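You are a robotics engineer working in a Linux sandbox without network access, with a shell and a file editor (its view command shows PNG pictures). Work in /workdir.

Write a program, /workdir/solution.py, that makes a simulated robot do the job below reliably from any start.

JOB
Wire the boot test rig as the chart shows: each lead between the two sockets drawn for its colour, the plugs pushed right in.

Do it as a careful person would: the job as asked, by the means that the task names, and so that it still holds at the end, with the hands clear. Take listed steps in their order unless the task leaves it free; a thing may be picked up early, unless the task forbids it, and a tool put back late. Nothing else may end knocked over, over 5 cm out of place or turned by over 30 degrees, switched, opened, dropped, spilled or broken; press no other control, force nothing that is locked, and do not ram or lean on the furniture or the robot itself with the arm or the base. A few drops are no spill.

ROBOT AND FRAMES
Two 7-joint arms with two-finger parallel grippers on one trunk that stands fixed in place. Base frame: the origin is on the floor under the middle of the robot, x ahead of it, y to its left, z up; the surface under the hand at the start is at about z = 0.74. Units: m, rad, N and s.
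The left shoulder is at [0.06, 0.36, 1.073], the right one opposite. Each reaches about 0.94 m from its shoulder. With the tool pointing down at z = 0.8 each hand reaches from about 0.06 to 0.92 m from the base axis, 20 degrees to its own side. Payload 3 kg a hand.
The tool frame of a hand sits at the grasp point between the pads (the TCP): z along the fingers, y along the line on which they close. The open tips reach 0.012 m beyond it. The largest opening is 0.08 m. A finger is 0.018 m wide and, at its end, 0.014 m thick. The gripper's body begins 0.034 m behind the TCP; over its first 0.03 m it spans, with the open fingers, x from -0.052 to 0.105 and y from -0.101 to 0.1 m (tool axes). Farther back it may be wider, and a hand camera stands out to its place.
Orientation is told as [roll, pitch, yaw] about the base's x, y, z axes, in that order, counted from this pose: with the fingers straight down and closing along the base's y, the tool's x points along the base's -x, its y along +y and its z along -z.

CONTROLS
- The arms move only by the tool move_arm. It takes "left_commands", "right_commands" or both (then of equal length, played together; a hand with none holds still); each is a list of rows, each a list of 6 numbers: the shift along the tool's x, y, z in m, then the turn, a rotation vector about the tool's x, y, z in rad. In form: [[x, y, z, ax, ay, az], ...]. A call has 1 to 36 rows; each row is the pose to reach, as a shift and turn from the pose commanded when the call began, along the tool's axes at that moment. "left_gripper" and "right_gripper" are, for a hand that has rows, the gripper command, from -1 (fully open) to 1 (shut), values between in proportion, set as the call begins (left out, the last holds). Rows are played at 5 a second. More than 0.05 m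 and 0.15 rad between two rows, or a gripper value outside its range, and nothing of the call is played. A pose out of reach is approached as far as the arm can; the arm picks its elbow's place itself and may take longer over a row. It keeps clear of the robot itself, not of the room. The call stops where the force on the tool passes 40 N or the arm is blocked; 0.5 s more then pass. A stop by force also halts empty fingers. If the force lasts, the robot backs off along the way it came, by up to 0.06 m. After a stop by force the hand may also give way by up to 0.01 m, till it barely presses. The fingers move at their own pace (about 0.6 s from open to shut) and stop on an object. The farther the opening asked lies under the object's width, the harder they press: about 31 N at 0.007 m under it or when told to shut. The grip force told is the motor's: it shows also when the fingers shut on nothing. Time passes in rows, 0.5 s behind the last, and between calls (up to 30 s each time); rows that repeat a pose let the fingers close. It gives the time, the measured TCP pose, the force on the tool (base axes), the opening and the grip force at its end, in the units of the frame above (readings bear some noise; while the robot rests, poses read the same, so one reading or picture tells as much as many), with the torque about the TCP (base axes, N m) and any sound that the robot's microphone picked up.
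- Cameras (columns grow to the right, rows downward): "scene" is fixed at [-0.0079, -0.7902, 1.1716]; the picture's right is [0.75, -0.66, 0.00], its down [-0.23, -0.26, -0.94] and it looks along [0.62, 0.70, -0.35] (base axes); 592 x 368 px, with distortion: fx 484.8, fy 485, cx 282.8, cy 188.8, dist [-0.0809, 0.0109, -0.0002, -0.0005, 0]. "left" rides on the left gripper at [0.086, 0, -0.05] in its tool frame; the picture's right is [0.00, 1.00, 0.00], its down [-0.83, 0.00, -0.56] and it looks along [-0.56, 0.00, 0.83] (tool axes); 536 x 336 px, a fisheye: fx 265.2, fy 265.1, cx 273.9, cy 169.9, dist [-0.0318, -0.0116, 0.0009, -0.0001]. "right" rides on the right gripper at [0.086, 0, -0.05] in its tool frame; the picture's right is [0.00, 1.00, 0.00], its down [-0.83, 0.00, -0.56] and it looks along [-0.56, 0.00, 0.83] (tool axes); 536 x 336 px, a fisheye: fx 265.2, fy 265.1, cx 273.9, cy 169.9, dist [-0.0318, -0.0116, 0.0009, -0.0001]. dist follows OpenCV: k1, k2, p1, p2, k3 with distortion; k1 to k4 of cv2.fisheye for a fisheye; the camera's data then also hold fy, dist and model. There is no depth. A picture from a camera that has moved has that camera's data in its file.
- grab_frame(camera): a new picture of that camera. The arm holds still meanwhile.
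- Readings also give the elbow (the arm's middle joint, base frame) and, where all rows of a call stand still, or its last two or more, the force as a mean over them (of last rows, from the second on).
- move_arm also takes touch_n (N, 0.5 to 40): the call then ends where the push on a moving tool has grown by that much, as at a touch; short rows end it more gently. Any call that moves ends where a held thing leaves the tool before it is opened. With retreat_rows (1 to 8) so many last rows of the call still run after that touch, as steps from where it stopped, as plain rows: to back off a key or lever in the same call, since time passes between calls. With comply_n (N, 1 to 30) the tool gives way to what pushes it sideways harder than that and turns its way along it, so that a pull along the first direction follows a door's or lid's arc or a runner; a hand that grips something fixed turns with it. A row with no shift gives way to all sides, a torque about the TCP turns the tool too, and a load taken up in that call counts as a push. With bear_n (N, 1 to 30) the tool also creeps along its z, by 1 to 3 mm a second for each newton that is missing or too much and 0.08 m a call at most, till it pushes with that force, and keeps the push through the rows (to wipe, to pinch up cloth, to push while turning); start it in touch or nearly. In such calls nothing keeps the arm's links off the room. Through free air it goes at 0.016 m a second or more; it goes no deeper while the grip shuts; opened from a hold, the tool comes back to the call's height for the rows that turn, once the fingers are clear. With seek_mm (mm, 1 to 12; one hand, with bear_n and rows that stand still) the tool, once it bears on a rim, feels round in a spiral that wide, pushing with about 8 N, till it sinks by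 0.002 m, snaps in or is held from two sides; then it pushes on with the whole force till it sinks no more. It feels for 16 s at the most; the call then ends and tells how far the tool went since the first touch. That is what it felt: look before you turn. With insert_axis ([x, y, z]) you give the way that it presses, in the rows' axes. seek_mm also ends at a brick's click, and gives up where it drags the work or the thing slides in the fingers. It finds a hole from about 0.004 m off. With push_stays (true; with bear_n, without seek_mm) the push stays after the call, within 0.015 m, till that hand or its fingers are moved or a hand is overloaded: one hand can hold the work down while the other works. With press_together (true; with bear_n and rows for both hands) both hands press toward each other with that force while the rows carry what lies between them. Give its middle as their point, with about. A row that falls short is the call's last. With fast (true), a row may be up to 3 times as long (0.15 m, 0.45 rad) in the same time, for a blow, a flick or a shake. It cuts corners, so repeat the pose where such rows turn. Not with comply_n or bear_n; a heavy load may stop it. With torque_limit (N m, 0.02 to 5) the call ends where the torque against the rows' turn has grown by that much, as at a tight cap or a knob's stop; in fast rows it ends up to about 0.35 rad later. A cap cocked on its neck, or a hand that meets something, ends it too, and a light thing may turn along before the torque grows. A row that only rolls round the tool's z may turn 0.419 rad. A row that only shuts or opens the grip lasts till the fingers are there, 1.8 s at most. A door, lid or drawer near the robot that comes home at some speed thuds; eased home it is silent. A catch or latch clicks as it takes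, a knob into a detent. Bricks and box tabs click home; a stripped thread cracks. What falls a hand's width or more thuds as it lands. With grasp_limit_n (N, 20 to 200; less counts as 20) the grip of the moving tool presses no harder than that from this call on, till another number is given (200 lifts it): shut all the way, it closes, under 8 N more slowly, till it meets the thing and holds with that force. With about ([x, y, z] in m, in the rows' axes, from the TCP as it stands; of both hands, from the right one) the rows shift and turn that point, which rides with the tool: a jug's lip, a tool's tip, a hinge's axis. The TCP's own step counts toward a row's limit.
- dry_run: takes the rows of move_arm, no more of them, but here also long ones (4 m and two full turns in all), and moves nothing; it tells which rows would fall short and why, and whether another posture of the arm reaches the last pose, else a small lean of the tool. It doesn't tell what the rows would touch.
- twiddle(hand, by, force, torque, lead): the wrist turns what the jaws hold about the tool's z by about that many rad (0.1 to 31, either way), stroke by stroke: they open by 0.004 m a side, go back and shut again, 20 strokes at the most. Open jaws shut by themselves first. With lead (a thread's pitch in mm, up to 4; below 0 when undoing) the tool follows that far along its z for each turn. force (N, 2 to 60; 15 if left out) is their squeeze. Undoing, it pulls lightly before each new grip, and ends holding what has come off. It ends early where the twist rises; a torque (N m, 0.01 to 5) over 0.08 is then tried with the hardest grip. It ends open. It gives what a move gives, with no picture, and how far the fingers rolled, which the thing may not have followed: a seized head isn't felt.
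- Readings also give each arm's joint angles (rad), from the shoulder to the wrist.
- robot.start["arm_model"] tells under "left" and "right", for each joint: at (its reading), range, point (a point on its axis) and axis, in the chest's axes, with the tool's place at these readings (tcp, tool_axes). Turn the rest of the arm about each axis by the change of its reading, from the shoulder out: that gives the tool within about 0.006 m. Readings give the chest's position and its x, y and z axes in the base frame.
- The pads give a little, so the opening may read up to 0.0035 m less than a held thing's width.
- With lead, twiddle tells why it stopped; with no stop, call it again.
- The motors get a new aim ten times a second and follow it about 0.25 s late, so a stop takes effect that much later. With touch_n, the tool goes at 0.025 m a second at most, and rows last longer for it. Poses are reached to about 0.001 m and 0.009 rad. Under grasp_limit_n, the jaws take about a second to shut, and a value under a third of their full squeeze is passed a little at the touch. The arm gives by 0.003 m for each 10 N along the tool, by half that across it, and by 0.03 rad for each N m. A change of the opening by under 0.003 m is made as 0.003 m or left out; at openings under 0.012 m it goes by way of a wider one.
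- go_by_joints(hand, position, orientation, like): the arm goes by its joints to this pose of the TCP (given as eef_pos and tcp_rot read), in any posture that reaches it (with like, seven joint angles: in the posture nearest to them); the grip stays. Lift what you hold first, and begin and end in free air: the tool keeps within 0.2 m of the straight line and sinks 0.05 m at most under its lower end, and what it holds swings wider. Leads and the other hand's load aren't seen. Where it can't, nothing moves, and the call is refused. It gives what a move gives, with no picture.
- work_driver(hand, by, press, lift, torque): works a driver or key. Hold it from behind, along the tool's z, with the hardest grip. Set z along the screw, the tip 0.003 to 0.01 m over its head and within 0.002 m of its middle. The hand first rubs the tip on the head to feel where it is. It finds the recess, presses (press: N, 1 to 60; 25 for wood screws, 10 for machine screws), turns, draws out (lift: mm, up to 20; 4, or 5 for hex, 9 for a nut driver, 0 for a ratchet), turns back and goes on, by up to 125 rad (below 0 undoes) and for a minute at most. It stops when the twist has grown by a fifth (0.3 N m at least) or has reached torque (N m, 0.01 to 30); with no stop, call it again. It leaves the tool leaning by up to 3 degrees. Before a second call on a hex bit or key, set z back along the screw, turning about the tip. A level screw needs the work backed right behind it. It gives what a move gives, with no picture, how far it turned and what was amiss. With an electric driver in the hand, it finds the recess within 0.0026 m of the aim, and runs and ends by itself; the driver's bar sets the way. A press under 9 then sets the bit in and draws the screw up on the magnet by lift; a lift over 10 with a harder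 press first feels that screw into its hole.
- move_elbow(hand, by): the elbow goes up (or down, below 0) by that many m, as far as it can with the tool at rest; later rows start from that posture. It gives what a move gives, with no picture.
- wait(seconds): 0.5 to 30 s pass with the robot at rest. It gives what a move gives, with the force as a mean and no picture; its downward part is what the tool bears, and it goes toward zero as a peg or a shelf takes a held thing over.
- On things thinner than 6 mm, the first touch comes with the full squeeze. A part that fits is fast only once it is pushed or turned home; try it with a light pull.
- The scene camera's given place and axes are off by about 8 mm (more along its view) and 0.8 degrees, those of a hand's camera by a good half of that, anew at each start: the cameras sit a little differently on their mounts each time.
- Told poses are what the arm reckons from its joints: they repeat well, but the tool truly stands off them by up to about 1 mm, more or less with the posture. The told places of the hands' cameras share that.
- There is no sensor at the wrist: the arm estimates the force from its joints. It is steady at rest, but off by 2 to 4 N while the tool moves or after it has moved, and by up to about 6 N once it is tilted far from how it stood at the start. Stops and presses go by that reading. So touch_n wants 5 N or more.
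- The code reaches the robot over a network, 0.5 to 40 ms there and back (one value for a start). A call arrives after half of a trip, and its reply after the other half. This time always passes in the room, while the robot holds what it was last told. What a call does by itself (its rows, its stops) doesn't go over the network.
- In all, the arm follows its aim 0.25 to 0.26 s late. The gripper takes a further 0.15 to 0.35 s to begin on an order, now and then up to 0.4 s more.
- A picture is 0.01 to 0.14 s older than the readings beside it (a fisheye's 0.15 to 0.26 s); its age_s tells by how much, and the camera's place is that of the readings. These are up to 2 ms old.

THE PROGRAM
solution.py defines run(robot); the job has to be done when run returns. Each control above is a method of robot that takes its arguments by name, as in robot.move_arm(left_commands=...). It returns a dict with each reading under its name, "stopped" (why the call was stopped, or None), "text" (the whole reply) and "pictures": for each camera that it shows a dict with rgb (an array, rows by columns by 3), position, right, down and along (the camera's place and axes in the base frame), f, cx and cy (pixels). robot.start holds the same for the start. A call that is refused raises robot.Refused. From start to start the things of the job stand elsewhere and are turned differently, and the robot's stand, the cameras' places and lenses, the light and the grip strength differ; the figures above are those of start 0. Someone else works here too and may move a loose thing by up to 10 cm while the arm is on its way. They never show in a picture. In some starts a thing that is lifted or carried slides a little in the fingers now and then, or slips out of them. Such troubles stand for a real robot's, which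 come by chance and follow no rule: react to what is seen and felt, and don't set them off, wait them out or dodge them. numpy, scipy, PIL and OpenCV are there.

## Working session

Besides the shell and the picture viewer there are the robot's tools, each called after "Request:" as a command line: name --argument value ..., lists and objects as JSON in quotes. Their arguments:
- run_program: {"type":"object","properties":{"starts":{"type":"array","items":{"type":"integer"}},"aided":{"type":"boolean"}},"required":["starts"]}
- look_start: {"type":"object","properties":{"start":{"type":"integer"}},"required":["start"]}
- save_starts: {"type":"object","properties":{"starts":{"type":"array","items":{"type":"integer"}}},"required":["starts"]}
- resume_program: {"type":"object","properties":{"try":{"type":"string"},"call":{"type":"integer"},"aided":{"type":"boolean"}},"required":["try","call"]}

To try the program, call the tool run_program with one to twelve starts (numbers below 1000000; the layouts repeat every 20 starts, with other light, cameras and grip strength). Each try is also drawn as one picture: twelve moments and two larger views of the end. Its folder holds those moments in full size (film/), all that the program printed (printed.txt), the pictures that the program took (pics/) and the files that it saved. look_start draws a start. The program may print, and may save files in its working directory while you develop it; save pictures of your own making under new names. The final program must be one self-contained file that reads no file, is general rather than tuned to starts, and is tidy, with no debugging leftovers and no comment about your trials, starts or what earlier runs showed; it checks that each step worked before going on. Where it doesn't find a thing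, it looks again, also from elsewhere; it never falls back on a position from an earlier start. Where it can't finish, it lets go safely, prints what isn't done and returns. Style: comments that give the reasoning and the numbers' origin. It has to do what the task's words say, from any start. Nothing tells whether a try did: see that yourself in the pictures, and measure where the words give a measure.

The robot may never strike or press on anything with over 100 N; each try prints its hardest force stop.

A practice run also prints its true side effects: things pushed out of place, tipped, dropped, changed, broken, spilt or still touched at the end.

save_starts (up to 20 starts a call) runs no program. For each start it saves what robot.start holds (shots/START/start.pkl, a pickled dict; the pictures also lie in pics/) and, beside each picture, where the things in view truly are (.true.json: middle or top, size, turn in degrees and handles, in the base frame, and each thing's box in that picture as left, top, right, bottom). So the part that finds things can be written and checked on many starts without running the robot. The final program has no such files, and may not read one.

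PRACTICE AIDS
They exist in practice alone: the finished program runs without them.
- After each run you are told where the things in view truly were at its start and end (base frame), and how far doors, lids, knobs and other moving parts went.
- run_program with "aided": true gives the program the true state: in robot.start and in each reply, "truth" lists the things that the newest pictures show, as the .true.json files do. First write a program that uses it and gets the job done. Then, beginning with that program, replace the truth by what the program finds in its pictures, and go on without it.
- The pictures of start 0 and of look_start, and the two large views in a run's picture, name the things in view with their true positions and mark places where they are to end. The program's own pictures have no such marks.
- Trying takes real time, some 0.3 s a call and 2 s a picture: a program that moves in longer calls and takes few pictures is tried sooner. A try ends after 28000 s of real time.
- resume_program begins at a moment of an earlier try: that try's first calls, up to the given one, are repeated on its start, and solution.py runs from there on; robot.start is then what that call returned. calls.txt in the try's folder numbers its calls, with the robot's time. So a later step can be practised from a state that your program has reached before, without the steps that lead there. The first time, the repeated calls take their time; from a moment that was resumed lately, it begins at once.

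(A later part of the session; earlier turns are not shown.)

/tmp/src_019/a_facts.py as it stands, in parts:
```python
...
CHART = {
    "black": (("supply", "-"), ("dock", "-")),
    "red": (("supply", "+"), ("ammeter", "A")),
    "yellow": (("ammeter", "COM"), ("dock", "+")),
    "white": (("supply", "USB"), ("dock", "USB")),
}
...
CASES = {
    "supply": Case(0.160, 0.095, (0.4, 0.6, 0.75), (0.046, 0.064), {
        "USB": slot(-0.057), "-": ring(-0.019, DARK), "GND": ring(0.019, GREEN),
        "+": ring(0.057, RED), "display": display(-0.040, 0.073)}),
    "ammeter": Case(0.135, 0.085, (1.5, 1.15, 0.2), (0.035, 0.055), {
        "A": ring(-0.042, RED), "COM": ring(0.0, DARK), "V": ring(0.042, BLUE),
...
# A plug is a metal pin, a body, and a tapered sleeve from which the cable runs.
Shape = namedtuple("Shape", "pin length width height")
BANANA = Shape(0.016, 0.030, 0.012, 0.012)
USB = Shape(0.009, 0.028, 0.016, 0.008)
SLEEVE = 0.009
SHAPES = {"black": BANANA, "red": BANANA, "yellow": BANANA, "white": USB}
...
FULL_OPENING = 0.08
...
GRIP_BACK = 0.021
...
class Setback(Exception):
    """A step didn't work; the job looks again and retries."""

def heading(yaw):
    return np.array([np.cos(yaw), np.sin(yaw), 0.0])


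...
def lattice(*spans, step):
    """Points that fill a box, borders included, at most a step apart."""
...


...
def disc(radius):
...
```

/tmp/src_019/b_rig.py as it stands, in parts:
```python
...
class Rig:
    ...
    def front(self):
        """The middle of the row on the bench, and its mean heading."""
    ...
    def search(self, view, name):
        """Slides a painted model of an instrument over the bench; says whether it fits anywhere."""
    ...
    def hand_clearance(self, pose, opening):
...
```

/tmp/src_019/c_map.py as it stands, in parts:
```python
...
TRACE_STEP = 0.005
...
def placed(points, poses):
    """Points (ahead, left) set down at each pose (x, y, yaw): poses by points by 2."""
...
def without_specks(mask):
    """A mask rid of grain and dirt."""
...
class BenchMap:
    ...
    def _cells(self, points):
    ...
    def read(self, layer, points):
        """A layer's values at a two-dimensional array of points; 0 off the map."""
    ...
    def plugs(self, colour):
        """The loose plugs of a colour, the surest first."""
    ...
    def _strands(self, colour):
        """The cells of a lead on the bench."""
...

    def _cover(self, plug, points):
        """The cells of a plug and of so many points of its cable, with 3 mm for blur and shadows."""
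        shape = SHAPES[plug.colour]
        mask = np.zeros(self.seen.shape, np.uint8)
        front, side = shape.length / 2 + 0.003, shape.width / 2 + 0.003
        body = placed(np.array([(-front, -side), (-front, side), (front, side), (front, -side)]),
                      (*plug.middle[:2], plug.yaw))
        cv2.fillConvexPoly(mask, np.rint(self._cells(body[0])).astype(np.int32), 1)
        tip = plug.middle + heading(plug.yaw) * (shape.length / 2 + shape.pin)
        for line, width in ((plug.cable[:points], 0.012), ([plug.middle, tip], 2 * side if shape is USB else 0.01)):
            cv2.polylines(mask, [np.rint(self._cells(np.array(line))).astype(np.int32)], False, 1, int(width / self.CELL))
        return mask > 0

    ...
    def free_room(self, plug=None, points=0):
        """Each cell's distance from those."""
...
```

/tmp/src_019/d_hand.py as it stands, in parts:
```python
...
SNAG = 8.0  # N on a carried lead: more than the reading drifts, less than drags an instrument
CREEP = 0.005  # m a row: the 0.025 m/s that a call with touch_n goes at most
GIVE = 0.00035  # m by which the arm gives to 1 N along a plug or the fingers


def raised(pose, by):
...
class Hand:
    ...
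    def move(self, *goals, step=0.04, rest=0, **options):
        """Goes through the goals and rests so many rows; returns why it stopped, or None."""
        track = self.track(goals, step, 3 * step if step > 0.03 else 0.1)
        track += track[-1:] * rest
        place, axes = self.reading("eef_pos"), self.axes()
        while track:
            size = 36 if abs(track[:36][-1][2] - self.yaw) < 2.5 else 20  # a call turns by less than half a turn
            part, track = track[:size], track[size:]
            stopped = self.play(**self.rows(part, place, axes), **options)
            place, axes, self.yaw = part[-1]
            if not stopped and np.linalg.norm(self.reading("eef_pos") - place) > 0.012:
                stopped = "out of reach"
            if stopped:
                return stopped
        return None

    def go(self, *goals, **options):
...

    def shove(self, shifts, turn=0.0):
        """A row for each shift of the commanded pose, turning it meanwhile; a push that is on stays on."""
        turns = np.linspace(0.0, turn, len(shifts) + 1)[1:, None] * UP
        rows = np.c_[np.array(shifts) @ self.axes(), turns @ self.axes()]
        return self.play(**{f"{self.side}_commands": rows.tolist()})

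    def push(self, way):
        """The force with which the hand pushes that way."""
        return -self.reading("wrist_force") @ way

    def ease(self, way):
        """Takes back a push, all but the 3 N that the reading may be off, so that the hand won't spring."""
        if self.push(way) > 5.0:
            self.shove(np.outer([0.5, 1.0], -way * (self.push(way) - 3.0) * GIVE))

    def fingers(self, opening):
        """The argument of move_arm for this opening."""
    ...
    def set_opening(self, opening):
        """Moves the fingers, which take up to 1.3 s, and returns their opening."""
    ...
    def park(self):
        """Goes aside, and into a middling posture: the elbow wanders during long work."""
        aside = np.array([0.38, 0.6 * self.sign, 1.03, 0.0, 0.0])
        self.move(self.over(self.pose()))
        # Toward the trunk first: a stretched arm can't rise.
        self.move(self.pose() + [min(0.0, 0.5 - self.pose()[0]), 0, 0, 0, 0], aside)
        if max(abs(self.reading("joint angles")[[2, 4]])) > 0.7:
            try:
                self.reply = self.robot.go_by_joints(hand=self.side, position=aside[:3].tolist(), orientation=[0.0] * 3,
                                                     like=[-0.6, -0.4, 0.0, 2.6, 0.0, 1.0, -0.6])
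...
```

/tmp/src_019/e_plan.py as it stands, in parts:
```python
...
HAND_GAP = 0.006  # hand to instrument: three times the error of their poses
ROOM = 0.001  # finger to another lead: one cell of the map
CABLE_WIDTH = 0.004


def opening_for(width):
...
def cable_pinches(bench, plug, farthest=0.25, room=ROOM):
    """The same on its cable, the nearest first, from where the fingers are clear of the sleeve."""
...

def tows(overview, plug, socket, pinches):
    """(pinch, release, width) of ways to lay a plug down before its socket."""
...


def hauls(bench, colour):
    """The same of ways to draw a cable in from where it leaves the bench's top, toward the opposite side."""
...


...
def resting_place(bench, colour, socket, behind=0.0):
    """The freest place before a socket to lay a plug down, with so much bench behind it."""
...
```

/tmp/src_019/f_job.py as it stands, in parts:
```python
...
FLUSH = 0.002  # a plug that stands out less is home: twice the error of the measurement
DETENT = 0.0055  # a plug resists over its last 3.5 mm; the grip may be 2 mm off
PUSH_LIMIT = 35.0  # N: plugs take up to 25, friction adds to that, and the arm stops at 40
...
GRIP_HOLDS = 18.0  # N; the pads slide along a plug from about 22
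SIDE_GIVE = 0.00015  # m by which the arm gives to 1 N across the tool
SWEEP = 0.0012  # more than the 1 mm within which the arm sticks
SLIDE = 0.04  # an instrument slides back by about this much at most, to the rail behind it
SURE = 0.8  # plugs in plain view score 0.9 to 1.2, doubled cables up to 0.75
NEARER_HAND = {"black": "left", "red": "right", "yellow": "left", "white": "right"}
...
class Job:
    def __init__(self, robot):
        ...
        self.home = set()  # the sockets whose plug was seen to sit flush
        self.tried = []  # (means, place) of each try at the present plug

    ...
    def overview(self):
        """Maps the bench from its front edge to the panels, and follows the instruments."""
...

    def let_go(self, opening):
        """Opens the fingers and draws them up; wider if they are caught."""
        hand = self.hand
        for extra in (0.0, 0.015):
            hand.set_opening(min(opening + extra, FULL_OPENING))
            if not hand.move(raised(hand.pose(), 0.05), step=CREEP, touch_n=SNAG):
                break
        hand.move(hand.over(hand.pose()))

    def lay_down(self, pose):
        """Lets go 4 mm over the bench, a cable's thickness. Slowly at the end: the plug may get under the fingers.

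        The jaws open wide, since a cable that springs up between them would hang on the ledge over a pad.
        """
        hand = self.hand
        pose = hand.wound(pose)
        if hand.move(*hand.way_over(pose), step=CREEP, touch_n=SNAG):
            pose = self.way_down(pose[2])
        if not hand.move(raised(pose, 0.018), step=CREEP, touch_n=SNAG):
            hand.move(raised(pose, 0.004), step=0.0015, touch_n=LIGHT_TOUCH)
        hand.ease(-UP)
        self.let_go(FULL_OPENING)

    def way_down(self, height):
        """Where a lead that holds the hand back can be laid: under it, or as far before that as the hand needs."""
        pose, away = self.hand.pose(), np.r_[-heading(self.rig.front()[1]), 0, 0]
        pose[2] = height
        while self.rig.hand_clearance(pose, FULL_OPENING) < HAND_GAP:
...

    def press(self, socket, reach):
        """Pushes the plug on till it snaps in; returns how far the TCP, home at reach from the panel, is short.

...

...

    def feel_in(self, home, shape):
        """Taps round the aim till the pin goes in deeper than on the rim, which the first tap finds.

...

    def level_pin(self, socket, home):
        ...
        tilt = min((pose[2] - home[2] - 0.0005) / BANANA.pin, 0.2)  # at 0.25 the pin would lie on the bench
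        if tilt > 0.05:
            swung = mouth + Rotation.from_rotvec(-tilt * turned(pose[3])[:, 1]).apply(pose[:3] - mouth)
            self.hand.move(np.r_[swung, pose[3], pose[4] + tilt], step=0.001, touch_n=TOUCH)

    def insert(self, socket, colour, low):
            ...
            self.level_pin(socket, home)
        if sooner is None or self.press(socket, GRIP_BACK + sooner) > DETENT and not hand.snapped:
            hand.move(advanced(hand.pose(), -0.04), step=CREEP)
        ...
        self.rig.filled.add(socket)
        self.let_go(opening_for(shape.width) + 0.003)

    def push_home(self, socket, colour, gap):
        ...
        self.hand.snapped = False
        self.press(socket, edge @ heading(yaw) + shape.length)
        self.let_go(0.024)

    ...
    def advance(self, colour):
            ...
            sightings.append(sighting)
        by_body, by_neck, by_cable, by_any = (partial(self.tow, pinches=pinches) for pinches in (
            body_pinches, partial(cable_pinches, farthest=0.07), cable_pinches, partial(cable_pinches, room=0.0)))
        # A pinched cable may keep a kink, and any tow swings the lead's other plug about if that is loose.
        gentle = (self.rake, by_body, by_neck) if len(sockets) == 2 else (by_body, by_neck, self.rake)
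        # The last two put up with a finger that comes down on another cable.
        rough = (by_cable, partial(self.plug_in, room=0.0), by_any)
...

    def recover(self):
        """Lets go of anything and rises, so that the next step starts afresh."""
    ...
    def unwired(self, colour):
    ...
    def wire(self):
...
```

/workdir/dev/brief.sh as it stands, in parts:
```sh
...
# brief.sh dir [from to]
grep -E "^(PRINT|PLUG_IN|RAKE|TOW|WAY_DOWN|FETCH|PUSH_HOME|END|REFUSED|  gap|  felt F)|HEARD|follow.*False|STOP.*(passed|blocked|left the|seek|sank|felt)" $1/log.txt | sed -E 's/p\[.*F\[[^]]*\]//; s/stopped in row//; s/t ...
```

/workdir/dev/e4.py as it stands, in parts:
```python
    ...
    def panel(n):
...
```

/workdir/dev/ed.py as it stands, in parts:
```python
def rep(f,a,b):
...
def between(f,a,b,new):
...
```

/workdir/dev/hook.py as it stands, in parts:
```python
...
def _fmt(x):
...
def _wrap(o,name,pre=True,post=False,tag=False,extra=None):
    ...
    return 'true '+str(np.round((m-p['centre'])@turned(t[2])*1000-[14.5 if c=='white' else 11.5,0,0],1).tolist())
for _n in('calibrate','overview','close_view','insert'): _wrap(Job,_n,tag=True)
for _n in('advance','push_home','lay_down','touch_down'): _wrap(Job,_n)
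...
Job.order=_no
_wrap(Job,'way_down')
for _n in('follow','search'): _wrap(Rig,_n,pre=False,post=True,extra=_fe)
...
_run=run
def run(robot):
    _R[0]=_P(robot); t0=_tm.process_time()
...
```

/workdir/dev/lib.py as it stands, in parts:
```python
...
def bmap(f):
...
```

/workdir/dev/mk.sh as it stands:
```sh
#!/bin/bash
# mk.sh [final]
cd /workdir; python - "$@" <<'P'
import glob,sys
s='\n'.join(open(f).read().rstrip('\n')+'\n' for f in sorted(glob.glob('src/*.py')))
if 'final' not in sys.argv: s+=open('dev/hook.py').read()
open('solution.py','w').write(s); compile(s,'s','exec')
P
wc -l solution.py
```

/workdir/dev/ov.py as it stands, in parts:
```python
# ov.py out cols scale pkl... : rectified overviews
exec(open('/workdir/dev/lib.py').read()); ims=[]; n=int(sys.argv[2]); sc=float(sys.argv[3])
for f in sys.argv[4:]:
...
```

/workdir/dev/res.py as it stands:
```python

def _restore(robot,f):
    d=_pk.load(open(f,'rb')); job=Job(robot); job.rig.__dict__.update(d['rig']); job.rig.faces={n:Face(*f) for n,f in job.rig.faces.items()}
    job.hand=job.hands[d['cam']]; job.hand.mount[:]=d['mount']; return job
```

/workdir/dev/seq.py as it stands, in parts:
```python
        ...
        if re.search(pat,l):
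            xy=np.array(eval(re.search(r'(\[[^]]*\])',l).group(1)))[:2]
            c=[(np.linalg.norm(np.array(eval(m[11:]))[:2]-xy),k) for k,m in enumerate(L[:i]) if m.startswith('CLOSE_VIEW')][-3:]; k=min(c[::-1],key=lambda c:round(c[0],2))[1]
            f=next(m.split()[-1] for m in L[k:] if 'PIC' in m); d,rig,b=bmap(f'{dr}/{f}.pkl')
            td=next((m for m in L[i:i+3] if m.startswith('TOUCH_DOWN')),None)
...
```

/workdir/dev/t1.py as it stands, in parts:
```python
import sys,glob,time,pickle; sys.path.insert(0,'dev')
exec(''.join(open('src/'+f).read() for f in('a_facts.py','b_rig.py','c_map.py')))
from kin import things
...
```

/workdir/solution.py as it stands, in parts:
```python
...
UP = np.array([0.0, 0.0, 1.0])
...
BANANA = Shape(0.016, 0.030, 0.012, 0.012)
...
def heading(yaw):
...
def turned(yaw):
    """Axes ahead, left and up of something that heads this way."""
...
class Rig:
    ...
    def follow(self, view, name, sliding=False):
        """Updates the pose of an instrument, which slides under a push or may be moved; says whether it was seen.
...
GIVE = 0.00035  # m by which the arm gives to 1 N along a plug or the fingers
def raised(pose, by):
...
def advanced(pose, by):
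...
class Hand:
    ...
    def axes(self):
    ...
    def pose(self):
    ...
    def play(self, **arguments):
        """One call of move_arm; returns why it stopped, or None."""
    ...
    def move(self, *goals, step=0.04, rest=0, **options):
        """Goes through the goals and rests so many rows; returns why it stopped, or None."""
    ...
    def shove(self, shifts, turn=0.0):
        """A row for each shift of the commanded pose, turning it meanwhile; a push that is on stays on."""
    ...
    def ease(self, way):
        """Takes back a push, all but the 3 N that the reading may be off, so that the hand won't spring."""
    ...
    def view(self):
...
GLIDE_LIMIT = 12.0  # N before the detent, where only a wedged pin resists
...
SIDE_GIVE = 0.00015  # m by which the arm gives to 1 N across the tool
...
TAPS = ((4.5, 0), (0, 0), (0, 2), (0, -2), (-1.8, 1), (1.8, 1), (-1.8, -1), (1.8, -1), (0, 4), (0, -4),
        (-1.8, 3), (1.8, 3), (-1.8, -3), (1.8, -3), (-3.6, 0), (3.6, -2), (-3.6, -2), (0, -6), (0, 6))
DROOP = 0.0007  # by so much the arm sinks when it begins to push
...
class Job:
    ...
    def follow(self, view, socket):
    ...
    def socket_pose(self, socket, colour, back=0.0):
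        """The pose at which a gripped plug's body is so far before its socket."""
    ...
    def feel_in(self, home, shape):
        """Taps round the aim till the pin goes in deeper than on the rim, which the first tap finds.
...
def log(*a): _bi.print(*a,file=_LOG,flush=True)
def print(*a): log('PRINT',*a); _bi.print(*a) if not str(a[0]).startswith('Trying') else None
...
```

```bash
cd /workdir && dev/mk.sh; cat dev/res.py >> solution.py; cat > dev/wedge.py <<'P'
def _press(job,socket,reach,var):
    hand, stalls = job.hand, 0
    def short():
        mouth, yaw = job.rig.mouth(socket)
        return (mouth - hand.pose()[:3]) @ heading(yaw) - reach
    top=0; ns=0; log('VAR',var)
    for n in range(14):
        before, yaw = short(), job.rig.mouth(socket)[1]
        push, left, up = hand.push(turned(yaw)); top=max(top,push)
        if hand.snapped or before<0.0055: break
        ahead = min(0.003, ((20 if var=='H' else GLIDE_LIMIT) - push) * GIVE)
        shift = turned(yaw) @ [ahead, -SIDE_GIVE * left, -SIDE_GIVE * up]
        a=np.arange(8)*np.pi/4; ring=np.r_[np.c_[0*a,np.cos(a),np.sin(a)],[[0,0,0]]]@turned(yaw).T; A=hand.axes(); ns+=stalls>0
        if var=='D' and stalls:
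            back=-heading(yaw)*push*GIVE
            st=hand.shove([back,back,back+shift,shift/2+back/2,shift],0.0)
        elif var=='W' and stalls: st=hand.shove(shift+0.0015*ring)
        elif var=='Y' and stalls:
            rot=0.04*ring; st=hand.play(right_commands=np.c_[(shift+np.cross(rot,-reach*heading(yaw)))@A,rot@A].tolist())
        elif var=='R' and stalls:
            rot=0.12*np.sin(np.arange(1,9)*np.pi/4)[:,None]*heading(yaw); st=hand.play(right_commands=np.c_[(shift+np.cross(rot,0.0087*UP))@A,rot@A].tolist())
        else: st=hand.shove(np.outer([0.5, 1.0], shift), 0.0)
        if st: break
        stalls = stalls + 1 if (stalls or ahead < 0.001) and short() > before - 0.0005 else 0
    return f'n{n} st{ns} s{short()*1000:.0f} F{top:.0f}'
def _run(robot):
    a=robot.start['right_eef_pos'][0]<0.6
    job=_restore(robot,'/workdir/runs/019_start10/s024_right_insert.pkl' if a else '/workdir/runs/019_start16/s029_right_insert.pkl')
    hand=job.hand; so=('ammeter','A'); globals()['TAPS']=TAPS[:8]
    for k,(var,dy,dl) in enumerate(_TRIALS):
        if k:
            y=job.rig.mouth(so)[1]; hand.ease(heading(y)); hand.move(advanced(hand.pose(),-0.02),step=0.004)
            job.rig.follow(hand.view(),'ammeter',sliding=True)
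            home=raised(job.socket_pose(so,'red'),DROOP+(0.0015 if a else 0)); m,y=job.rig.mouth(so); tip=m+0.016*heading(y)
            home=np.r_[tip+turned(y+dy)@Rotation.from_rotvec([0,-dl,0]).apply((home[:3]-tip)@turned(y)),y+dy,home[4]+dl]
            home[:3]+=0.016*(heading(y+dy)-heading(y))
            r=job.feel_in(home,BANANA)
            e=(hand.pose()-home)[:3]@heading(y)+0.016; tl=[(t['tilt'],t['yaw']) for t in _R[0].truth if 'plug' in t['name'] and np.linalg.norm(t['centre']-hand.pose()[:3])<0.03]
            print(var,dy,dl,*tl,f'in{e*1000:.0f}',_press(job,so,(m-home[:3])@heading(y)+r,var) if r is not None else '-')
        else: print(var,_press(job,so,0.0223 if a else 0.0219,var))
        if hand.snapped: print('snapped'); return
P
cat dev/wedge.py >> solution.py; echo "_TRIALS=[(v,0,0) for v in 'RYWDRYWDH']+[(v,dy,dl) for dy,dl in ((0,0.07),(0.04,0)) for v in 'RYW']" >> solution.py
```

```text
1669 solution.py
```

Request:
resume_program --try "019_start16" --call 165 --aided true

```text
start 16: the program ran to its end; ended at 591 s after 194 calls; force stops 0; side effects: red test lead b is still touched; picture: runs/026_start16/film.png
truly, at the start (base frame, m): black lead middle [0.637, 0.214, 0.743]; black test plug middle [0.567, 0.057, 0.746], turned -16.0 degrees; black test plug middle [0.613, 0.044, 0.746], turned -16.0 degrees; red lead middle [0.603, -0.254, 0.743]; red test plug middle [0.535, -0.142, 0.746], turned 14.0 degrees; red test plug middle [0.581, -0.13, 0.746], turned 14.0 degrees; yellow lead middle [0.454, 0.092, 0.742]; yellow test plug middle [0.47, -0.037, 0.746], turned 18.0 degrees; yellow test plug middle [0.516, -0.022, 0.746], turned 18.0 degrees; white lead middle [0.564, -0.387, 0.742]; white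 data plug middle [0.509, -0.228, 0.744], turned 11.0 degrees; white data plug middle [0.557, -0.219, 0.744], turned 11.0 degrees; bench supply middle [0.783, 0.066, 0.787], turned -86.0 degrees; ammeter middle [0.817, -0.102, 0.782], turned -90.0 degrees; boot dock middle [0.803, -0.259, 0.774], turned -88.0 degrees
truly, at the end (base frame, m): black lead middle [0.574, -0.101, 0.75]; black test plug middle [0.694, 0.078, 0.774], turned 95.0 degrees; black test plug middle [0.716, -0.26, 0.774], turned 92.0 degrees; red lead middle [0.626, -0.191, 0.754]; red test plug middle [0.499, -0.151, 0.746], turned 28.0 degrees; red test plug middle [0.682, -0.073, 0.775], turned -80.0 degrees; yellow lead middle [0.456, 0.085, 0.743]; yellow test plug middle [0.471, -0.037, 0.746], turned 18.0 degrees; yellow test plug middle [0.507, -0.039, 0.746], turned 14.0 degrees; white lead middle [0.564, -0.387, 0.742]; white data plug middle [0.509, -0.228, 0.744], turned 11.0 degrees; white data plug middle [0.557, -0.219, 0.744], turned 11.0 degrees; ammeter middle [0.784, -0.102, 0.782], turned -83.0 degrees; bench supply middle [0.786, 0.066, 0.787], turned -85.0 degrees; boot dock middle [0.806, -0.259, 0.774], turned -88.0 degrees; wiring chart middle [0.999, -0.16, 0.917], turned -90.0 degrees
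R n3 st1 s4 F10
Y 0 0 (89, -89.0) in6 n3 st0 s4 F7
W 0 0 (88, -89.0) in11 n0 st0 s5 F0
D 0 0 (87, -89.0) in6 n3 st0 s5 F8
R 0 0 (86, -89.0) in5 n4 st0 s5 F9
Y 0 0 (85, -89.0) in6 n3 st0 s5 F8
W 0 0 (86, -87.0) in-2 -
D 0 0 (87, -85.0) in-1 -
H 0 0 (88, -86.0) in6 n3 st0 s3 F9
R 0 0.07 (87, -86.0) in1 n3 st0 s5 F8
Y 0 0.07 (92, -84.0) in2 n4 st0 s5 F8
W 0 0.07 (92, -83.0) in5 n3 st0 s4 F7
R 0.04 0 (90, -83.0) in-1 -
Y 0.04 0 (88, -81.0) in5 n3 st0 s5 F9
W 0.04 0 (87, -81.0) in6 n3 st0 s5 F8
```

```bash
cd /workdir && dev/mk.sh; cat dev/res.py dev/wedge.py >> solution.py; echo "_TRIALS=[('R',dy,dl) for dy,dl in ((0,0),(0,0),(0,0.07),(0,0),(0,0.14),(0,0.07),(0,-0.05),(0.04,0),(-0.04,0),(0,0.1),(0,0),(0,0))]" >> solution.py
```

```text
1669 solution.py
```

Request:
resume_program --try "019_start10" --call 98 --aided true

```text
start 10: the program ran to its end; ended at 398 s after 152 calls; force stops 0; side effects: red test lead b is still touched; picture: runs/027_start10/film.png
truly, at the start (base frame, m): black lead middle [0.486, 0.202, 0.744]; black test plug middle [0.441, 0.037, 0.746], turned -1.0 degrees; black test plug middle [0.489, 0.031, 0.746], turned -5.0 degrees; red lead middle [0.548, -0.302, 0.743]; red test plug middle [0.506, -0.193, 0.746], turned 30.0 degrees; red test plug middle [0.547, -0.169, 0.746], turned 30.0 degrees; yellow lead middle [0.446, 0.061, 0.744]; yellow test plug middle [0.371, -0.045, 0.746], turned -21.0 degrees; yellow test plug middle [0.414, -0.065, 0.746], turned -23.0 degrees; white lead middle [0.322, -0.305, 0.742]; white data plug middle [0.328, -0.137, 0.744], turned -10.0 degrees; white data plug middle [0.375, -0.146, 0.744], turned -10.0 degrees; bench supply middle [0.648, 0.051, 0.787], turned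 -81.0 degrees; boot dock middle [0.661, -0.3, 0.774], turned -99.0 degrees; ammeter middle [0.679, -0.131, 0.782], turned -94.0 degrees; wiring chart middle [0.872, -0.183, 0.917], turned -91.0 degrees
truly, at the end (base frame, m): black lead middle [0.486, 0.202, 0.744]; black test plug middle [0.44, 0.037, 0.746], turned -2.0 degrees; black test plug middle [0.489, 0.031, 0.746], turned -4.0 degrees; red lead middle [0.455, -0.042, 0.757]; red test plug middle [0.575, -0.02, 0.774], turned -80.0 degrees; red test plug middle [0.583, -0.085, 0.775], turned -93.0 degrees; yellow lead middle [0.443, 0.065, 0.743]; yellow test plug middle [0.343, -0.028, 0.746], turned -37.0 degrees; yellow test plug middle [0.391, -0.045, 0.746], turned -43.0 degrees; white lead middle [0.322, -0.305, 0.742]; white data plug middle [0.328, -0.137, 0.744], turned -10.0 degrees; white data plug middle [0.375, -0.146, 0.744], turned -10.0 degrees; ammeter middle [0.678, -0.132, 0.782], turned -93.0 degrees; bench supply middle [0.655, 0.052, 0.787], turned -80.0 degrees; boot dock middle [0.661, -0.3, 0.774], turned -99.0 degrees; wiring chart middle [0.872, -0.183, 0.917], turned -91.0 degrees
R n10 st2 s5 F11
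R 0 0 (93, -93.0) in3 n5 st1 s5 F10
R 0 0.07 (89, -93.0) in5 n3 st0 s5 F9
R 0 0 (92, -93.0) in10 n2 st0 s5 F10
R 0 0.14 (87, -93.0) in5 n7 st2 s5 F13
R 0 0.07 (93, -93.0) in7 n3 st0 s5 F9
R 0 -0.05 (91, -93.0) in4 n9 st2 s5 F14
R 0.04 0 (87, -92.0) in7 n3 st0 s5 F8
R -0.04 0 (90, -91.0) in10 n0 st0 s5 F0
R 0 0.1 (91, -95.0) in5 n9 st2 s5 F13
R 0 0 (93, -93.0) in7 n4 st0 s5 F11
R 0 0 (87, -92.0) in4 n4 st0 s5 F9
```

```bash
cd /workdir && python - <<'P'
exec(open('dev/ed.py').read())
# --- hand
between('d_hand.py','    def shove(','    def push(','''    def shove(self, shift, turn=0.0, twist=0.0, pivot=None):
        """Shifts the commanded pose, so that a push that is on stays on.

        About the pivot, the hand meanwhile turns, and twists to and fro round its heading.
        """
        pose, axes = self.pose(), self.axes()
        shares = np.linspace(0.0, 1.0, 9 if twist else 3)[1:, None]
        turns = shares * turn * UP + twist * np.sin(2 * np.pi * shares) * heading(pose[3])
        shifts = shares * shift + (0.0 if pivot is None else np.cross(turns, pose[:3] - pivot))
        return self.play(**{f"{self.side}_commands": np.c_[shifts @ axes, turns @ axes].tolist()})

''')
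rep('d_hand.py','self.shove(np.outer([0.5, 1.0], -way * (self.push(way) - 3.0) * GIVE))','self.shove(-way * (self.push(way) - 3.0) * GIVE)')
rep('d_hand.py','''stopped = "out of reach"''','''stopped = OUT_OF_REACH''')
rep('d_hand.py','''along a plug or the fingers
''','''along a plug or the fingers
OUT_OF_REACH = "out of reach"
''')
rep('d_hand.py','''        aside = np.array([0.38, 0.6 * self.sign, 1.03, 0.0, 0.0])
''','''        aside = np.array([0.38, 0.6 * self.sign, 1.03, 0.0, 0.0])
        while np.linalg.norm(aside[:2] - self.robot.start["pictures"]["scene"]["position"][:2]) < 0.2:
            aside[1] -= 0.01 * self.sign  # twice the hand's half width from the scene camera
''')
# --- job
rep('f_job.py','''SWEEP = 0.0012  # more than the 1 mm within which the arm sticks
''','''RUBBING = 8.0  # N: a pin that runs free takes less
STALLS = 6  # so many steps without headway end a push
''')
between('f_job.py','    def let_go(','    def lay_down(','''    def let_go(self, opening):
        """Opens the fingers and draws them up; wider if they are caught."""
        hand = self.hand
        for extra in (0.0, 0.015):
            hand.set_opening(min(opening + extra, FULL_OPENING))
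            if not hand.move(hand.over(hand.pose()), step=CREEP, touch_n=SNAG):
                break
        self.withdraw()

    def withdraw(self):
        """Rises slowly till no wired lead could follow: one that hangs on a finger would drag the instruments.

        If one holds the hand back, moves along the jaws' line, each way in turn, strip it off.
        """
        hand = self.hand
        low = hand.pose()
        for left in (0.0, 0.08, -0.08, 0.16, -0.16):
            if left:
                hand.move(low, low + np.r_[left * turned(low[3])[:, 1], 0, 0], step=CREEP, touch_n=SNAG)
            over = hand.over(hand.pose())
            high = np.r_[over[0] - 0.04, over[1], self.rig.table_z + LOOP_HEIGHT, over[3:]]  # a stretched arm can't rise
            if hand.move(over, high, step=CREEP, touch_n=SNAG, **hand.fingers(FULL_OPENING)) in (None, OUT_OF_REACH):
                return
        hand.move(low, step=CREEP, touch_n=SNAG)
        raise Caught(f"a lead hangs on the {hand.side} hand")

''')
between('f_job.py','    def press(','    def feel_in(','''    def short_of(self, socket, reach):
        """How far the TCP, which is home at reach from the panel, still has to go."""
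        mouth, yaw = self.rig.mouth(socket)
        return (mouth - self.hand.pose()[:3]) @ heading(yaw) - reach

    def follow_slide(self, socket):
        """Follows an instrument that the hand is moving, and adds up how far back it has gone."""
        name = socket[0]
        before = self.rig.poses[name]
        self.rig.follow(self.hand.view(), name, sliding=True)
        self.slid[name] += (self.rig.poses[name] - before)[:2] @ heading(before[2])[:2]

    def press(self, socket, colour, reach):
        """Pushes the plug on till it snaps in; says whether it got as far as the detent.

        The arm sags sideways under a push, and that wedges a pin: so each step gives
        way to the side load, and a pin that rubs all the same is twisted to and fro.
        """
        hand, stalls, aimed = self.hand, 0, self.rig.mouth(socket)[1]
        for _ in range(60):
            if self.short_of(socket, reach) < -0.001 and not hand.snapped:
                self.follow_slide(socket)
            short, (mouth, yaw) = self.short_of(socket, reach), self.rig.mouth(socket)
            push, left, up = hand.push(turned(yaw))
            # Still beyond home under a hard push: the fingers are sliding along the plug, toward the panel.
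            if hand.snapped or stalls == STALLS or short < (-0.001 if push > GRIP_HOLDS else -0.005):
                break
            ahead = min(0.003, ((PUSH_LIMIT if short < DETENT else GLIDE_LIMIT) - push) * GIVE)
            # An instrument turns as it slides; the hand turns with it, by what exceeds the error of a sighting.
            turn = np.clip(yaw - aimed, -0.04, 0.04) if abs(yaw - aimed) > 0.02 else 0.0
            aimed += turn
            twist = SHAPES[colour].twist if push > RUBBING else 0.0
            if hand.shove(turned(yaw) @ [ahead, -SIDE_GIVE * left, -SIDE_GIVE * up], turn, twist, mouth):
                break
            stalls = stalls + 1 if (stalls or ahead < 0.001) and self.short_of(socket, reach) > short - 0.0005 else 0
        hand.ease(heading(hand.pose()[3]))
        if hand.snapped or stalls == STALLS and self.short_of(socket, reach) < FLUSH:
            self.pushed.add(socket)
        return hand.snapped or self.short_of(socket, reach) < DETENT

    def draw_back(self, socket, colour, reach):
        """Returns an instrument that has slid far. A plug that was stiff enough to push it also holds enough to draw it."""
        hand, name = self.hand, socket[0]
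        if self.slid[name] < SLIDE or not hand.snapped:
            return
        self.follow_slide(socket)
        reach += self.short_of(socket, reach)
        for _ in range(20):
            yaw = self.rig.mouth(socket)[1]
            push, left, up = hand.push(turned(yaw))
            if self.slid[name] < SLIDE / 2 or -push > GRIP_HOLDS:
                break
            hand.shove(turned(yaw) @ [-0.003, -SIDE_GIVE * left, -SIDE_GIVE * up])
            self.follow_slide(socket)
            if self.short_of(socket, reach) > FLUSH:  # the plug gave way instead
                hand.snapped = False
                self.pushed.discard(socket)
                self.press(socket, colour, reach)
                return
        hand.ease(-heading(hand.pose()[3]))

''')
rep('f_job.py','''        if tilt > 0.05:
''','''        if tilt > 0.09:  # less may be the error of the socket's height
''')
between('f_job.py','        if sooner is None or self.press','        self.let_go(opening_for(shape.width) + 0.003)','''        if sooner is None or not self.press(socket, colour, GRIP_BACK + sooner):
            hand.shove(-0.02 * heading(home[3]), twist=shape.twist, pivot=self.rig.mouth(socket)[0])
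            hand.move(advanced(hand.pose(), -0.02), step=CREEP)
            raise Setback(f"the {colour} plug did not go into its socket")
        self.draw_back(socket, colour, GRIP_BACK + sooner)
        self.rig.filled.add(socket)
''')
rep('f_job.py','self.press(socket, edge @','self.press(socket, colour, edge @')
rep('f_job.py','''        self.tried = []''','''        self.slid = dict.fromkeys(CASES, 0.0)  # how far back the pushes have moved each instrument
        self.tried = []''')
rep('f_job.py','''SLIDE = 0.04  # an instrument slides back by about this much at most, to the rail behind it
''','''SLIDE = 0.04  # an instrument may slide back so far toward the rail: 1 cm under what the job allows
LOOP_HEIGHT = 0.25  # the middle of the longest wired lead reaches 0.2 m from the sockets
''')
rep('f_job.py','''        by_body, by_neck, by_cable, by_any = (partial(self.tow, pinches=pinches) for pinches in (
            body_pinches, partial(cable_pinches, farthest=0.07), cable_pinches, partial(cable_pinches, room=0.0)))
''','''        from_under, by_body, by_neck, by_cable, by_any = (partial(self.tow, pinches=pinches) for pinches in (
            crossing_pinches, body_pinches, partial(cable_pinches, farthest=0.07), cable_pinches,
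            partial(cable_pinches, room=0.0)))
''')
rep('f_job.py','''        gentle = (self.rake, by_body, by_neck) if len(sockets) == 2 else (by_body, by_neck, self.rake)
''','''        gentle = (from_under, by_body, by_neck)
        gentle = (self.rake, *gentle) if len(sockets) == 2 else (*gentle, self.rake)
''')
between('f_job.py','def run(robot):',None,'''    def finish(self):
        """Does as much of the job as can be done, and takes the hand away."""
        try:
            self.wire()
        except (Setback, self.hand.robot.Refused) as setback:
            print(f"Giving up: {setback}")
            self.recover()
        self.hand.park()


def run(robot):
    job = Job(robot)
    try:
        job.finish()
    except Caught as caught:
        print(f"Stopping with the jaws open: {caught}")
    missing = [f"{colour} into {name} {label}" for colour in CHART for name, label in job.unwired(colour)]
    print("Not done: " + ", ".join(missing) if missing else "All eight plugs are home.")
''')
rep('f_job.py','''                return


    def finish''','''                return

    def finish''')
rep('a_facts.py','''def heading(yaw):''','''class Caught(Exception):
    """The hand can't move away without dragging something along."""


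def heading(yaw):''')
rep('a_facts.py','''Shape = namedtuple("Shape", "pin length width height")
BANANA = Shape(0.016, 0.030, 0.012, 0.012)
USB = Shape(0.009, 0.028, 0.016, 0.008)''','''# twist (rad): a round pin turns freely in its socket, a flat one only by its play.
Shape = namedtuple("Shape", "pin length width height twist")
BANANA = Shape(0.016, 0.030, 0.012, 0.012, 0.12)
USB = Shape(0.009, 0.028, 0.016, 0.008, 0.03)''')
# --- plans
rep('e_plan.py','''CABLE_WIDTH = 0.004
''','''CABLE_WIDTH = 0.004
LIFTED = 0.12  # so much of a pinched cable leaves the bench at the travelling height
''')
between('e_plan.py','def tows(','def hauls(','''def crossing_pinches(bench, plug):
    """The same just beyond where other leads cross the cable. It may run under them, and is then drawn out."""
    crossing = bench.last_crossing(plug, LIFTED)
    if crossing is not None:
        yield from (pinch for pinch in cable_pinches(bench, plug, crossing + 0.05) if pinch[2] > crossing)


def tows(overview, plug, socket, pinches):
    """(pinch, release, width) of ways to lay a plug down before its socket, or to drag it from where it lies."""
    for pose, width, behind in islice(pinches, 40):
        if behind > LIFTED:
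            goal = drag_goal(overview, plug, pose, behind)
        else:
            rest = resting_place(overview, plug.colour, socket, behind)
            reverse = np.pi if np.cos(pose[3] - plug.yaw) < 0 else 0.0
            goal = np.r_[rest.middle[:2] - behind * heading(rest.yaw)[:2], pose[2], rest.yaw + reverse, pose[4]]
        if overview.rig.hand_clearance(goal, FULL_OPENING) > HAND_GAP:
            yield pose, goal, width


def drag_goal(bench, plug, pinch, behind):
    """Where to take a pinch that is so far behind a plug, so that the plug trails after it onto free ground."""
    trail = np.sqrt(behind ** 2 - LIFTED ** 2)
    away = np.arctan2(*(pinch[:2] - plug.middle[:2])[::-1])
    far, turn = np.array([(far, turn) for far in (0.06, 0.09, 0.12, 0.15) for turn in np.linspace(-1.6, 1.6, 17)]).T
    ways = np.c_[np.cos(away + turn), np.sin(away + turn)]
    lands, goals = (plug.middle[:2] + ways * (far + extra)[:, None] for extra in (0.0, trail))
    ground = placed(lattice((-0.03, 0.03), (-0.02, 0.02), step=0.005), np.c_[lands, away + turn])
    room = bench.read(bench.free_room() * bench.bench, ground).min(1)
    middle, yaw = bench.rig.front()
    outs = (middle[:2] - np.array([lands, goals])) @ heading(yaw)[:2]
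    # Both stay where the hand has room, and on the bench; as for a resting place, 2 cm of room are enough.
    worth = np.minimum(room, 0.02) - 0.006 * abs(turn) - 0.03 * far - abs(outs - np.clip(outs, 0.11, 0.25)).max(0)
    return np.r_[goals[worth.argmax()], pinch[2:]]


''')
rep('c_map.py','''    def _cover(self''','''    def last_crossing(self, plug, farthest):
        """How far along a plug's cable the last other lead lies against it, or None."""
        others = sum(self._strands(colour) for colour in self.paint.keys() - {plug.colour})
        # Its own sheen and shadow stay within 3 mm of it; another lead goes on beyond that.
        others = without_specks((others > 0) & ~self._cover(plug, len(plug.cable)))
        near = self.read(cv2.dilate(others, disc(8)), plug.cable[None, :int(farthest / TRACE_STEP)])[0] > 0.5
        return np.flatnonzero(near)[-1] * TRACE_STEP if near.any() else None

    def _cover(self''')
rep('/workdir/dev/hook.py',"_wrap(Job,'way_down')","_wrap(Job,'way_down'); _wrap(Job,'withdraw'); _wrap(Job,'draw_back',pre=False,post=True,extra=lambda a,r:_fmt(list(a[0].slid.values())))")
P
cat > dev/tw.py <<'P'
# tw.py out max dirs : for each TOW in the logs, what the present code would pinch (green) and where it would go
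exec(open('/workdir/dev/lib.py').read()); import re
ims=[]
for dr in sys.argv[3:]:
    L=open(dr+'/log.txt').read().split('\n')
    for i,l in enumerate(L):
        if l.startswith('TOW'):
            col=l[5:].split()[0]; xy=np.array(eval(re.search(r'(\[[^]]*\])',l).group(1)))
            c=[(np.linalg.norm(np.array(eval(m[11:]))[:2]-xy),k) for k,m in enumerate(L[:i]) if m.startswith('CLOSE_VIEW')][-3:]; k=min(c[::-1],key=lambda c:round(c[0],2))[1]
            f=next(m.split()[-1] for m in L[k:] if 'PIC' in m); d,rig,b=bmap(f'{dr}/{f}.pkl')
            P=[p for p in b.plugs(col) if np.linalg.norm(p.middle[:2]-xy)<0.01]
            if not P: continue
            p=P[0]; cr=b.last_crossing(p,LIFTED)
            if cr is None: continue
            o=bmap(dr+'/'+[m.split()[-1] for m in L[:i] if 'PIC' in m and 'overview' in m][-1]+'.pkl')[2]
            so=tuple(re.search(r'\(\((\w+) ([^)]+)\)',l).groups()); pl=next(tows(o,p,so,crossing_pinches(b,p)),None)
            im=o.im.copy(); px=lambda q:tuple(np.rint(o._cells(np.array(q))).astype(int).tolist())
            cv2.circle(im,px(p.middle),16,(255,255,0),1); cv2.circle(im,px(p.cable[int(round(cr/TRACE_STEP))]),5,(255,0,255),1)
            if pl: cv2.arrowedLine(im,px(pl[0]),px(pl[1]),(0,255,0),1)
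            t=im[::-1,::-1][60:400,170:670]; t=cv2.resize(t,None,fx=.74,fy=.74,interpolation=cv2.INTER_AREA); cv2.putText(t,dr.split('t')[-1]+' '+f[:4]+' '+col,(4,16),0,0.5,(0,255,0),1); ims.append(t)
print(len(ims)); ims=ims[:int(sys.argv[2])]; n=4; ims+=[ims[0]*0]*(-len(ims)%n)
cv2.imwrite(sys.argv[1],np.vstack([np.hstack(ims[k:k+n]) for k in range(0,len(ims),n)]))
P
python dev/tw.py v/a.png 20 runs/019_start1[1-8]
```

```text
18
```

View /workdir/v/a.png

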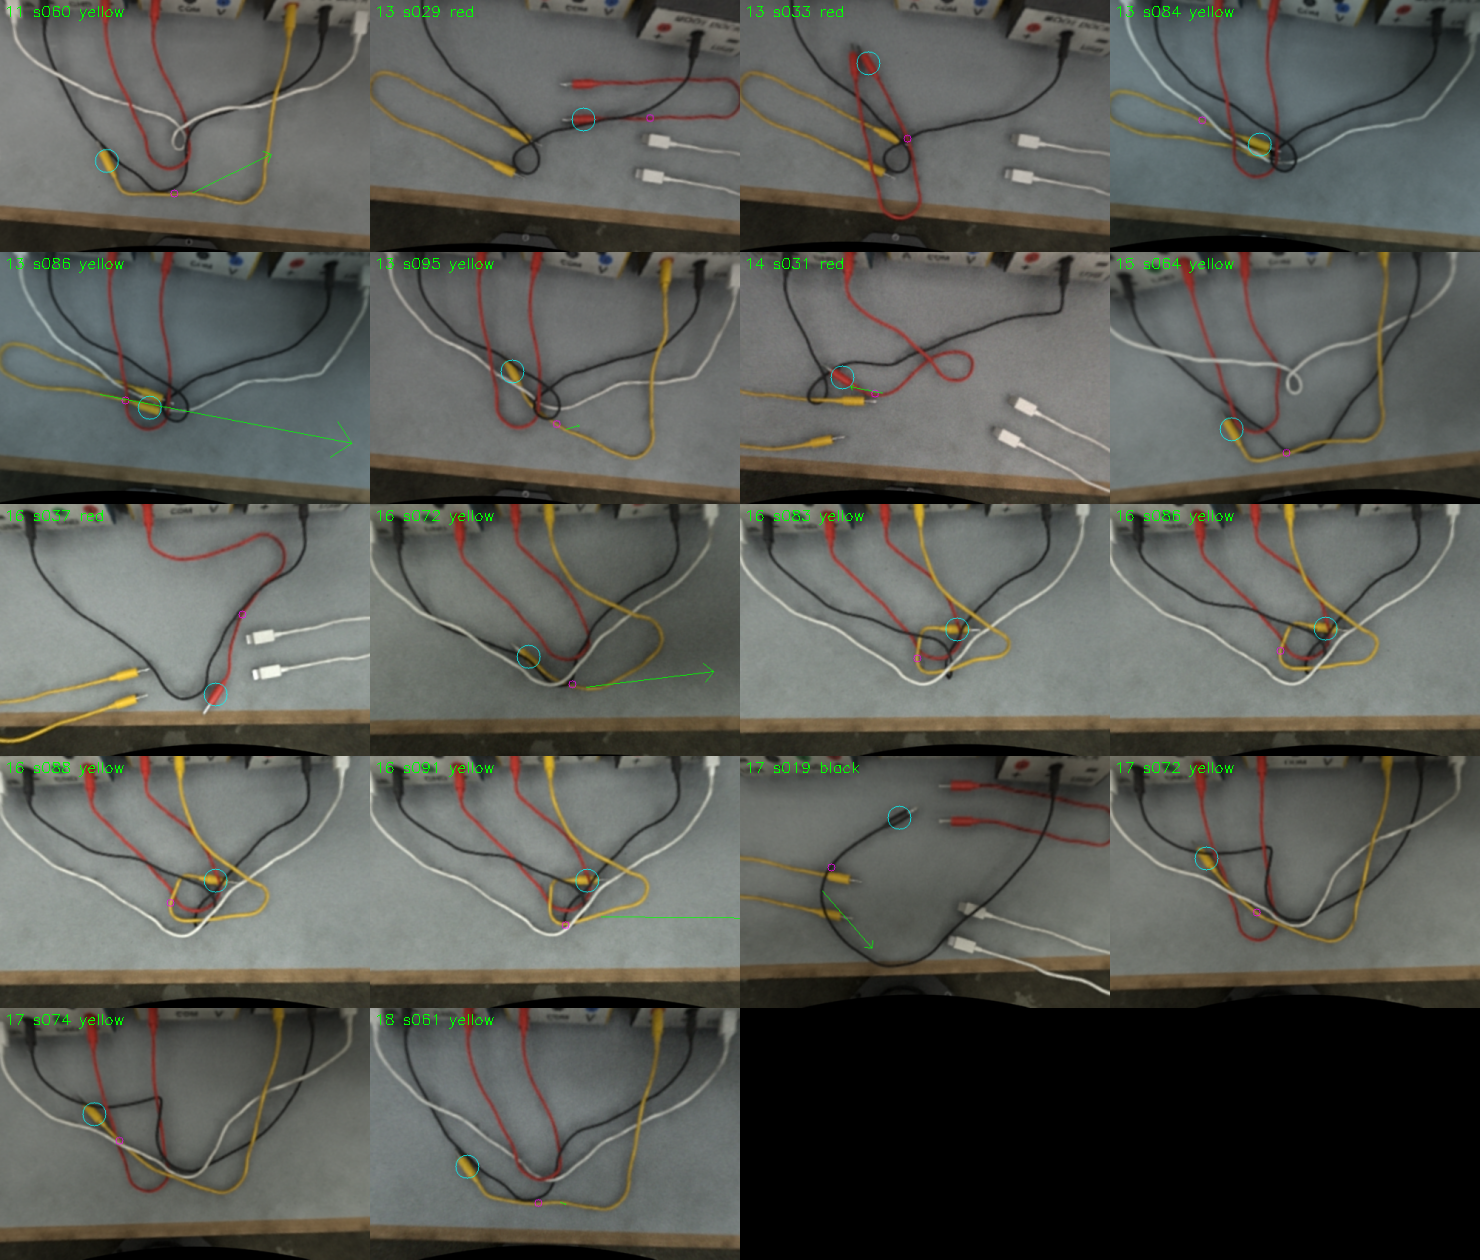

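```bash
cd /workdir && cat > /tmp/u.py <<'P'
exec(open('/workdir/dev/lib.py').read()); import re
for dr in sys.argv[1:]:
    L=open(dr+'/log.txt').read().split('\n')
    for i,l in enumerate(L):
        if l.startswith('TOW'):
            col=l[5:].split()[0]; xy=np.array(eval(re.search(r'(\[[^]]*\])',l).group(1)))
            c=[(np.linalg.norm(np.array(eval(m[11:]))[:2]-xy),k) for k,m in enumerate(L[:i]) if m.startswith('CLOSE_VIEW')][-3:]; k=min(c[::-1],key=lambda c:round(c[0],2))[1]
            f=next(m.split()[-1] for m in L[k:] if 'PIC' in m); d,rig,b=bmap(f'{dr}/{f}.pkl')
            P=[p for p in b.plugs(col) if np.linalg.norm(p.middle[:2]-xy)<0.01]
            if not P: continue
            p=P[0]; C=p.cable[:31]; s=np.arange(0,len(C)-1,0.2); fine=np.c_[[np.interp(s,np.arange(len(C)),C[:,k]) for k in range(3)]].T
            own=b.read(cv2.dilate(b.paint[col],disc(1)),fine[None])[0]
            oth=b.read(np.max([b.paint[c] for c in b.paint if c!=col],axis=0),fine[None])[0]
            ch=lambda v,fn:''.join(str(min(9,int(fn(v[k:k+5])*10))) for k in range(0,len(v),5))
            print(dr[-2:],f[:4],col[0],ch(own,min).ljust(30),ch(oth,max))
P
python /tmp/u.py runs/019_start1[0-8]
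```

```text
10 s042 b 999899900099999999999999999999 000000099900000000000000000000
10 s045 b 987899999999999999999999999999 000000000000000000000000000000
10 s052 b 7899992009999999999999999000   0000004980000000000000000899
10 s102 w 99999                          00000
10 s108 w 999999999999999999999999999999 000000000000000000000000000000
10 s110 w 999999999999999999999999999999 000000000000000000000000000000
10 s116 w 999999999999999999999999999999 000000000000000000000000000000
10 s126 b 8668999999999999999999999      0000000000000000000000000
10 s129 b 888799999999999999999999       000000000000000000000000
11 s032 w 999999999999999999999999999999 000000000000000000000000000000
11 s039 r 839999999999999999999999999999 000000000000000000000000000000
11 s042 r 929999999999999999999999999999 020000000000000000000000000000
11 s060 y 999999999999999999999999999999 000000000000000000000000000000
13 s013 b 999999999999999999999999999999 000000000000000000000000000000
13 s029 r 999998741000499999999999999999 000000000999000000000000000000
13 s033 r 999999999999999999999999999999 000000000000000000000000000000
13 s053 w 999999999999999999999999999999 000000000000000000000000000000
13 s061 w 999999999999999999999999999999 000000000000000000000000000000
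13 s065 w 999999999999999999999999999999 000000000000000000000000000000
13 s069 w 999999999999999999999999999999 000000000000000000000000000000
13 s084 y 999999906970006999999999999999 000000194007990000000000000000
13 s086 y 999999099999999999999999999999 000000900000000000000000000000
13 s095 y 999940099990007990099999999999 000009900008990009700000000000
14 s031 r 999999999999999999999999999999 000000000000000000000000000000
15 s035 r 99999999999999999999999999999  00000000000000000000000000000
15 s044 w 900999999999999999999999999999 079000000000000000000000000000
15 s064 y 999999999889999999999999999999 000000000000000000000000000000
16 s037 r 999999999999999999999999999996 000000000000000000000000000000
16 s050 w 999999999999999999999999999999 000000000000000000000000000000
16 s058 y 999999999999999787888999889999 000000000000000000000000000000
16 s072 y 999999999990009999999999999999 000000000001950000000000000000
16 s083 y 799999999991999999999999990099 500000000000000000000000009900
16 s086 y 999999999029999999999999999970 100000000310000000000000000009
16 s088 y 999999999209999999999999999920 000000000270000000000000000019
16 s091 y 999999900699999999999996009999 300000097000000000000000990000
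17 s019 b 999999999999999999999999900999 000000000000000000000000000000
17 s037 r 999999999999999999999999       000000000000000000000000
17 s044 w 999999999999999999999999999999 000000000000000000000000000000
17 s053 w 099999999999999999999999999999 900000000000000000000000000000
17 s072 y 999999999998000899999999999999 000000000000899000000000000000
17 s074 y 9999999999                     0000000000
18 s018 b 999999999999999999999999999999 000000000000000000000000000000
18 s028 r 999999999999999999999999999999 000000000000000000000000000000
18 s061 y 999999999999999999999999999999 000000000000000000000000000000
```

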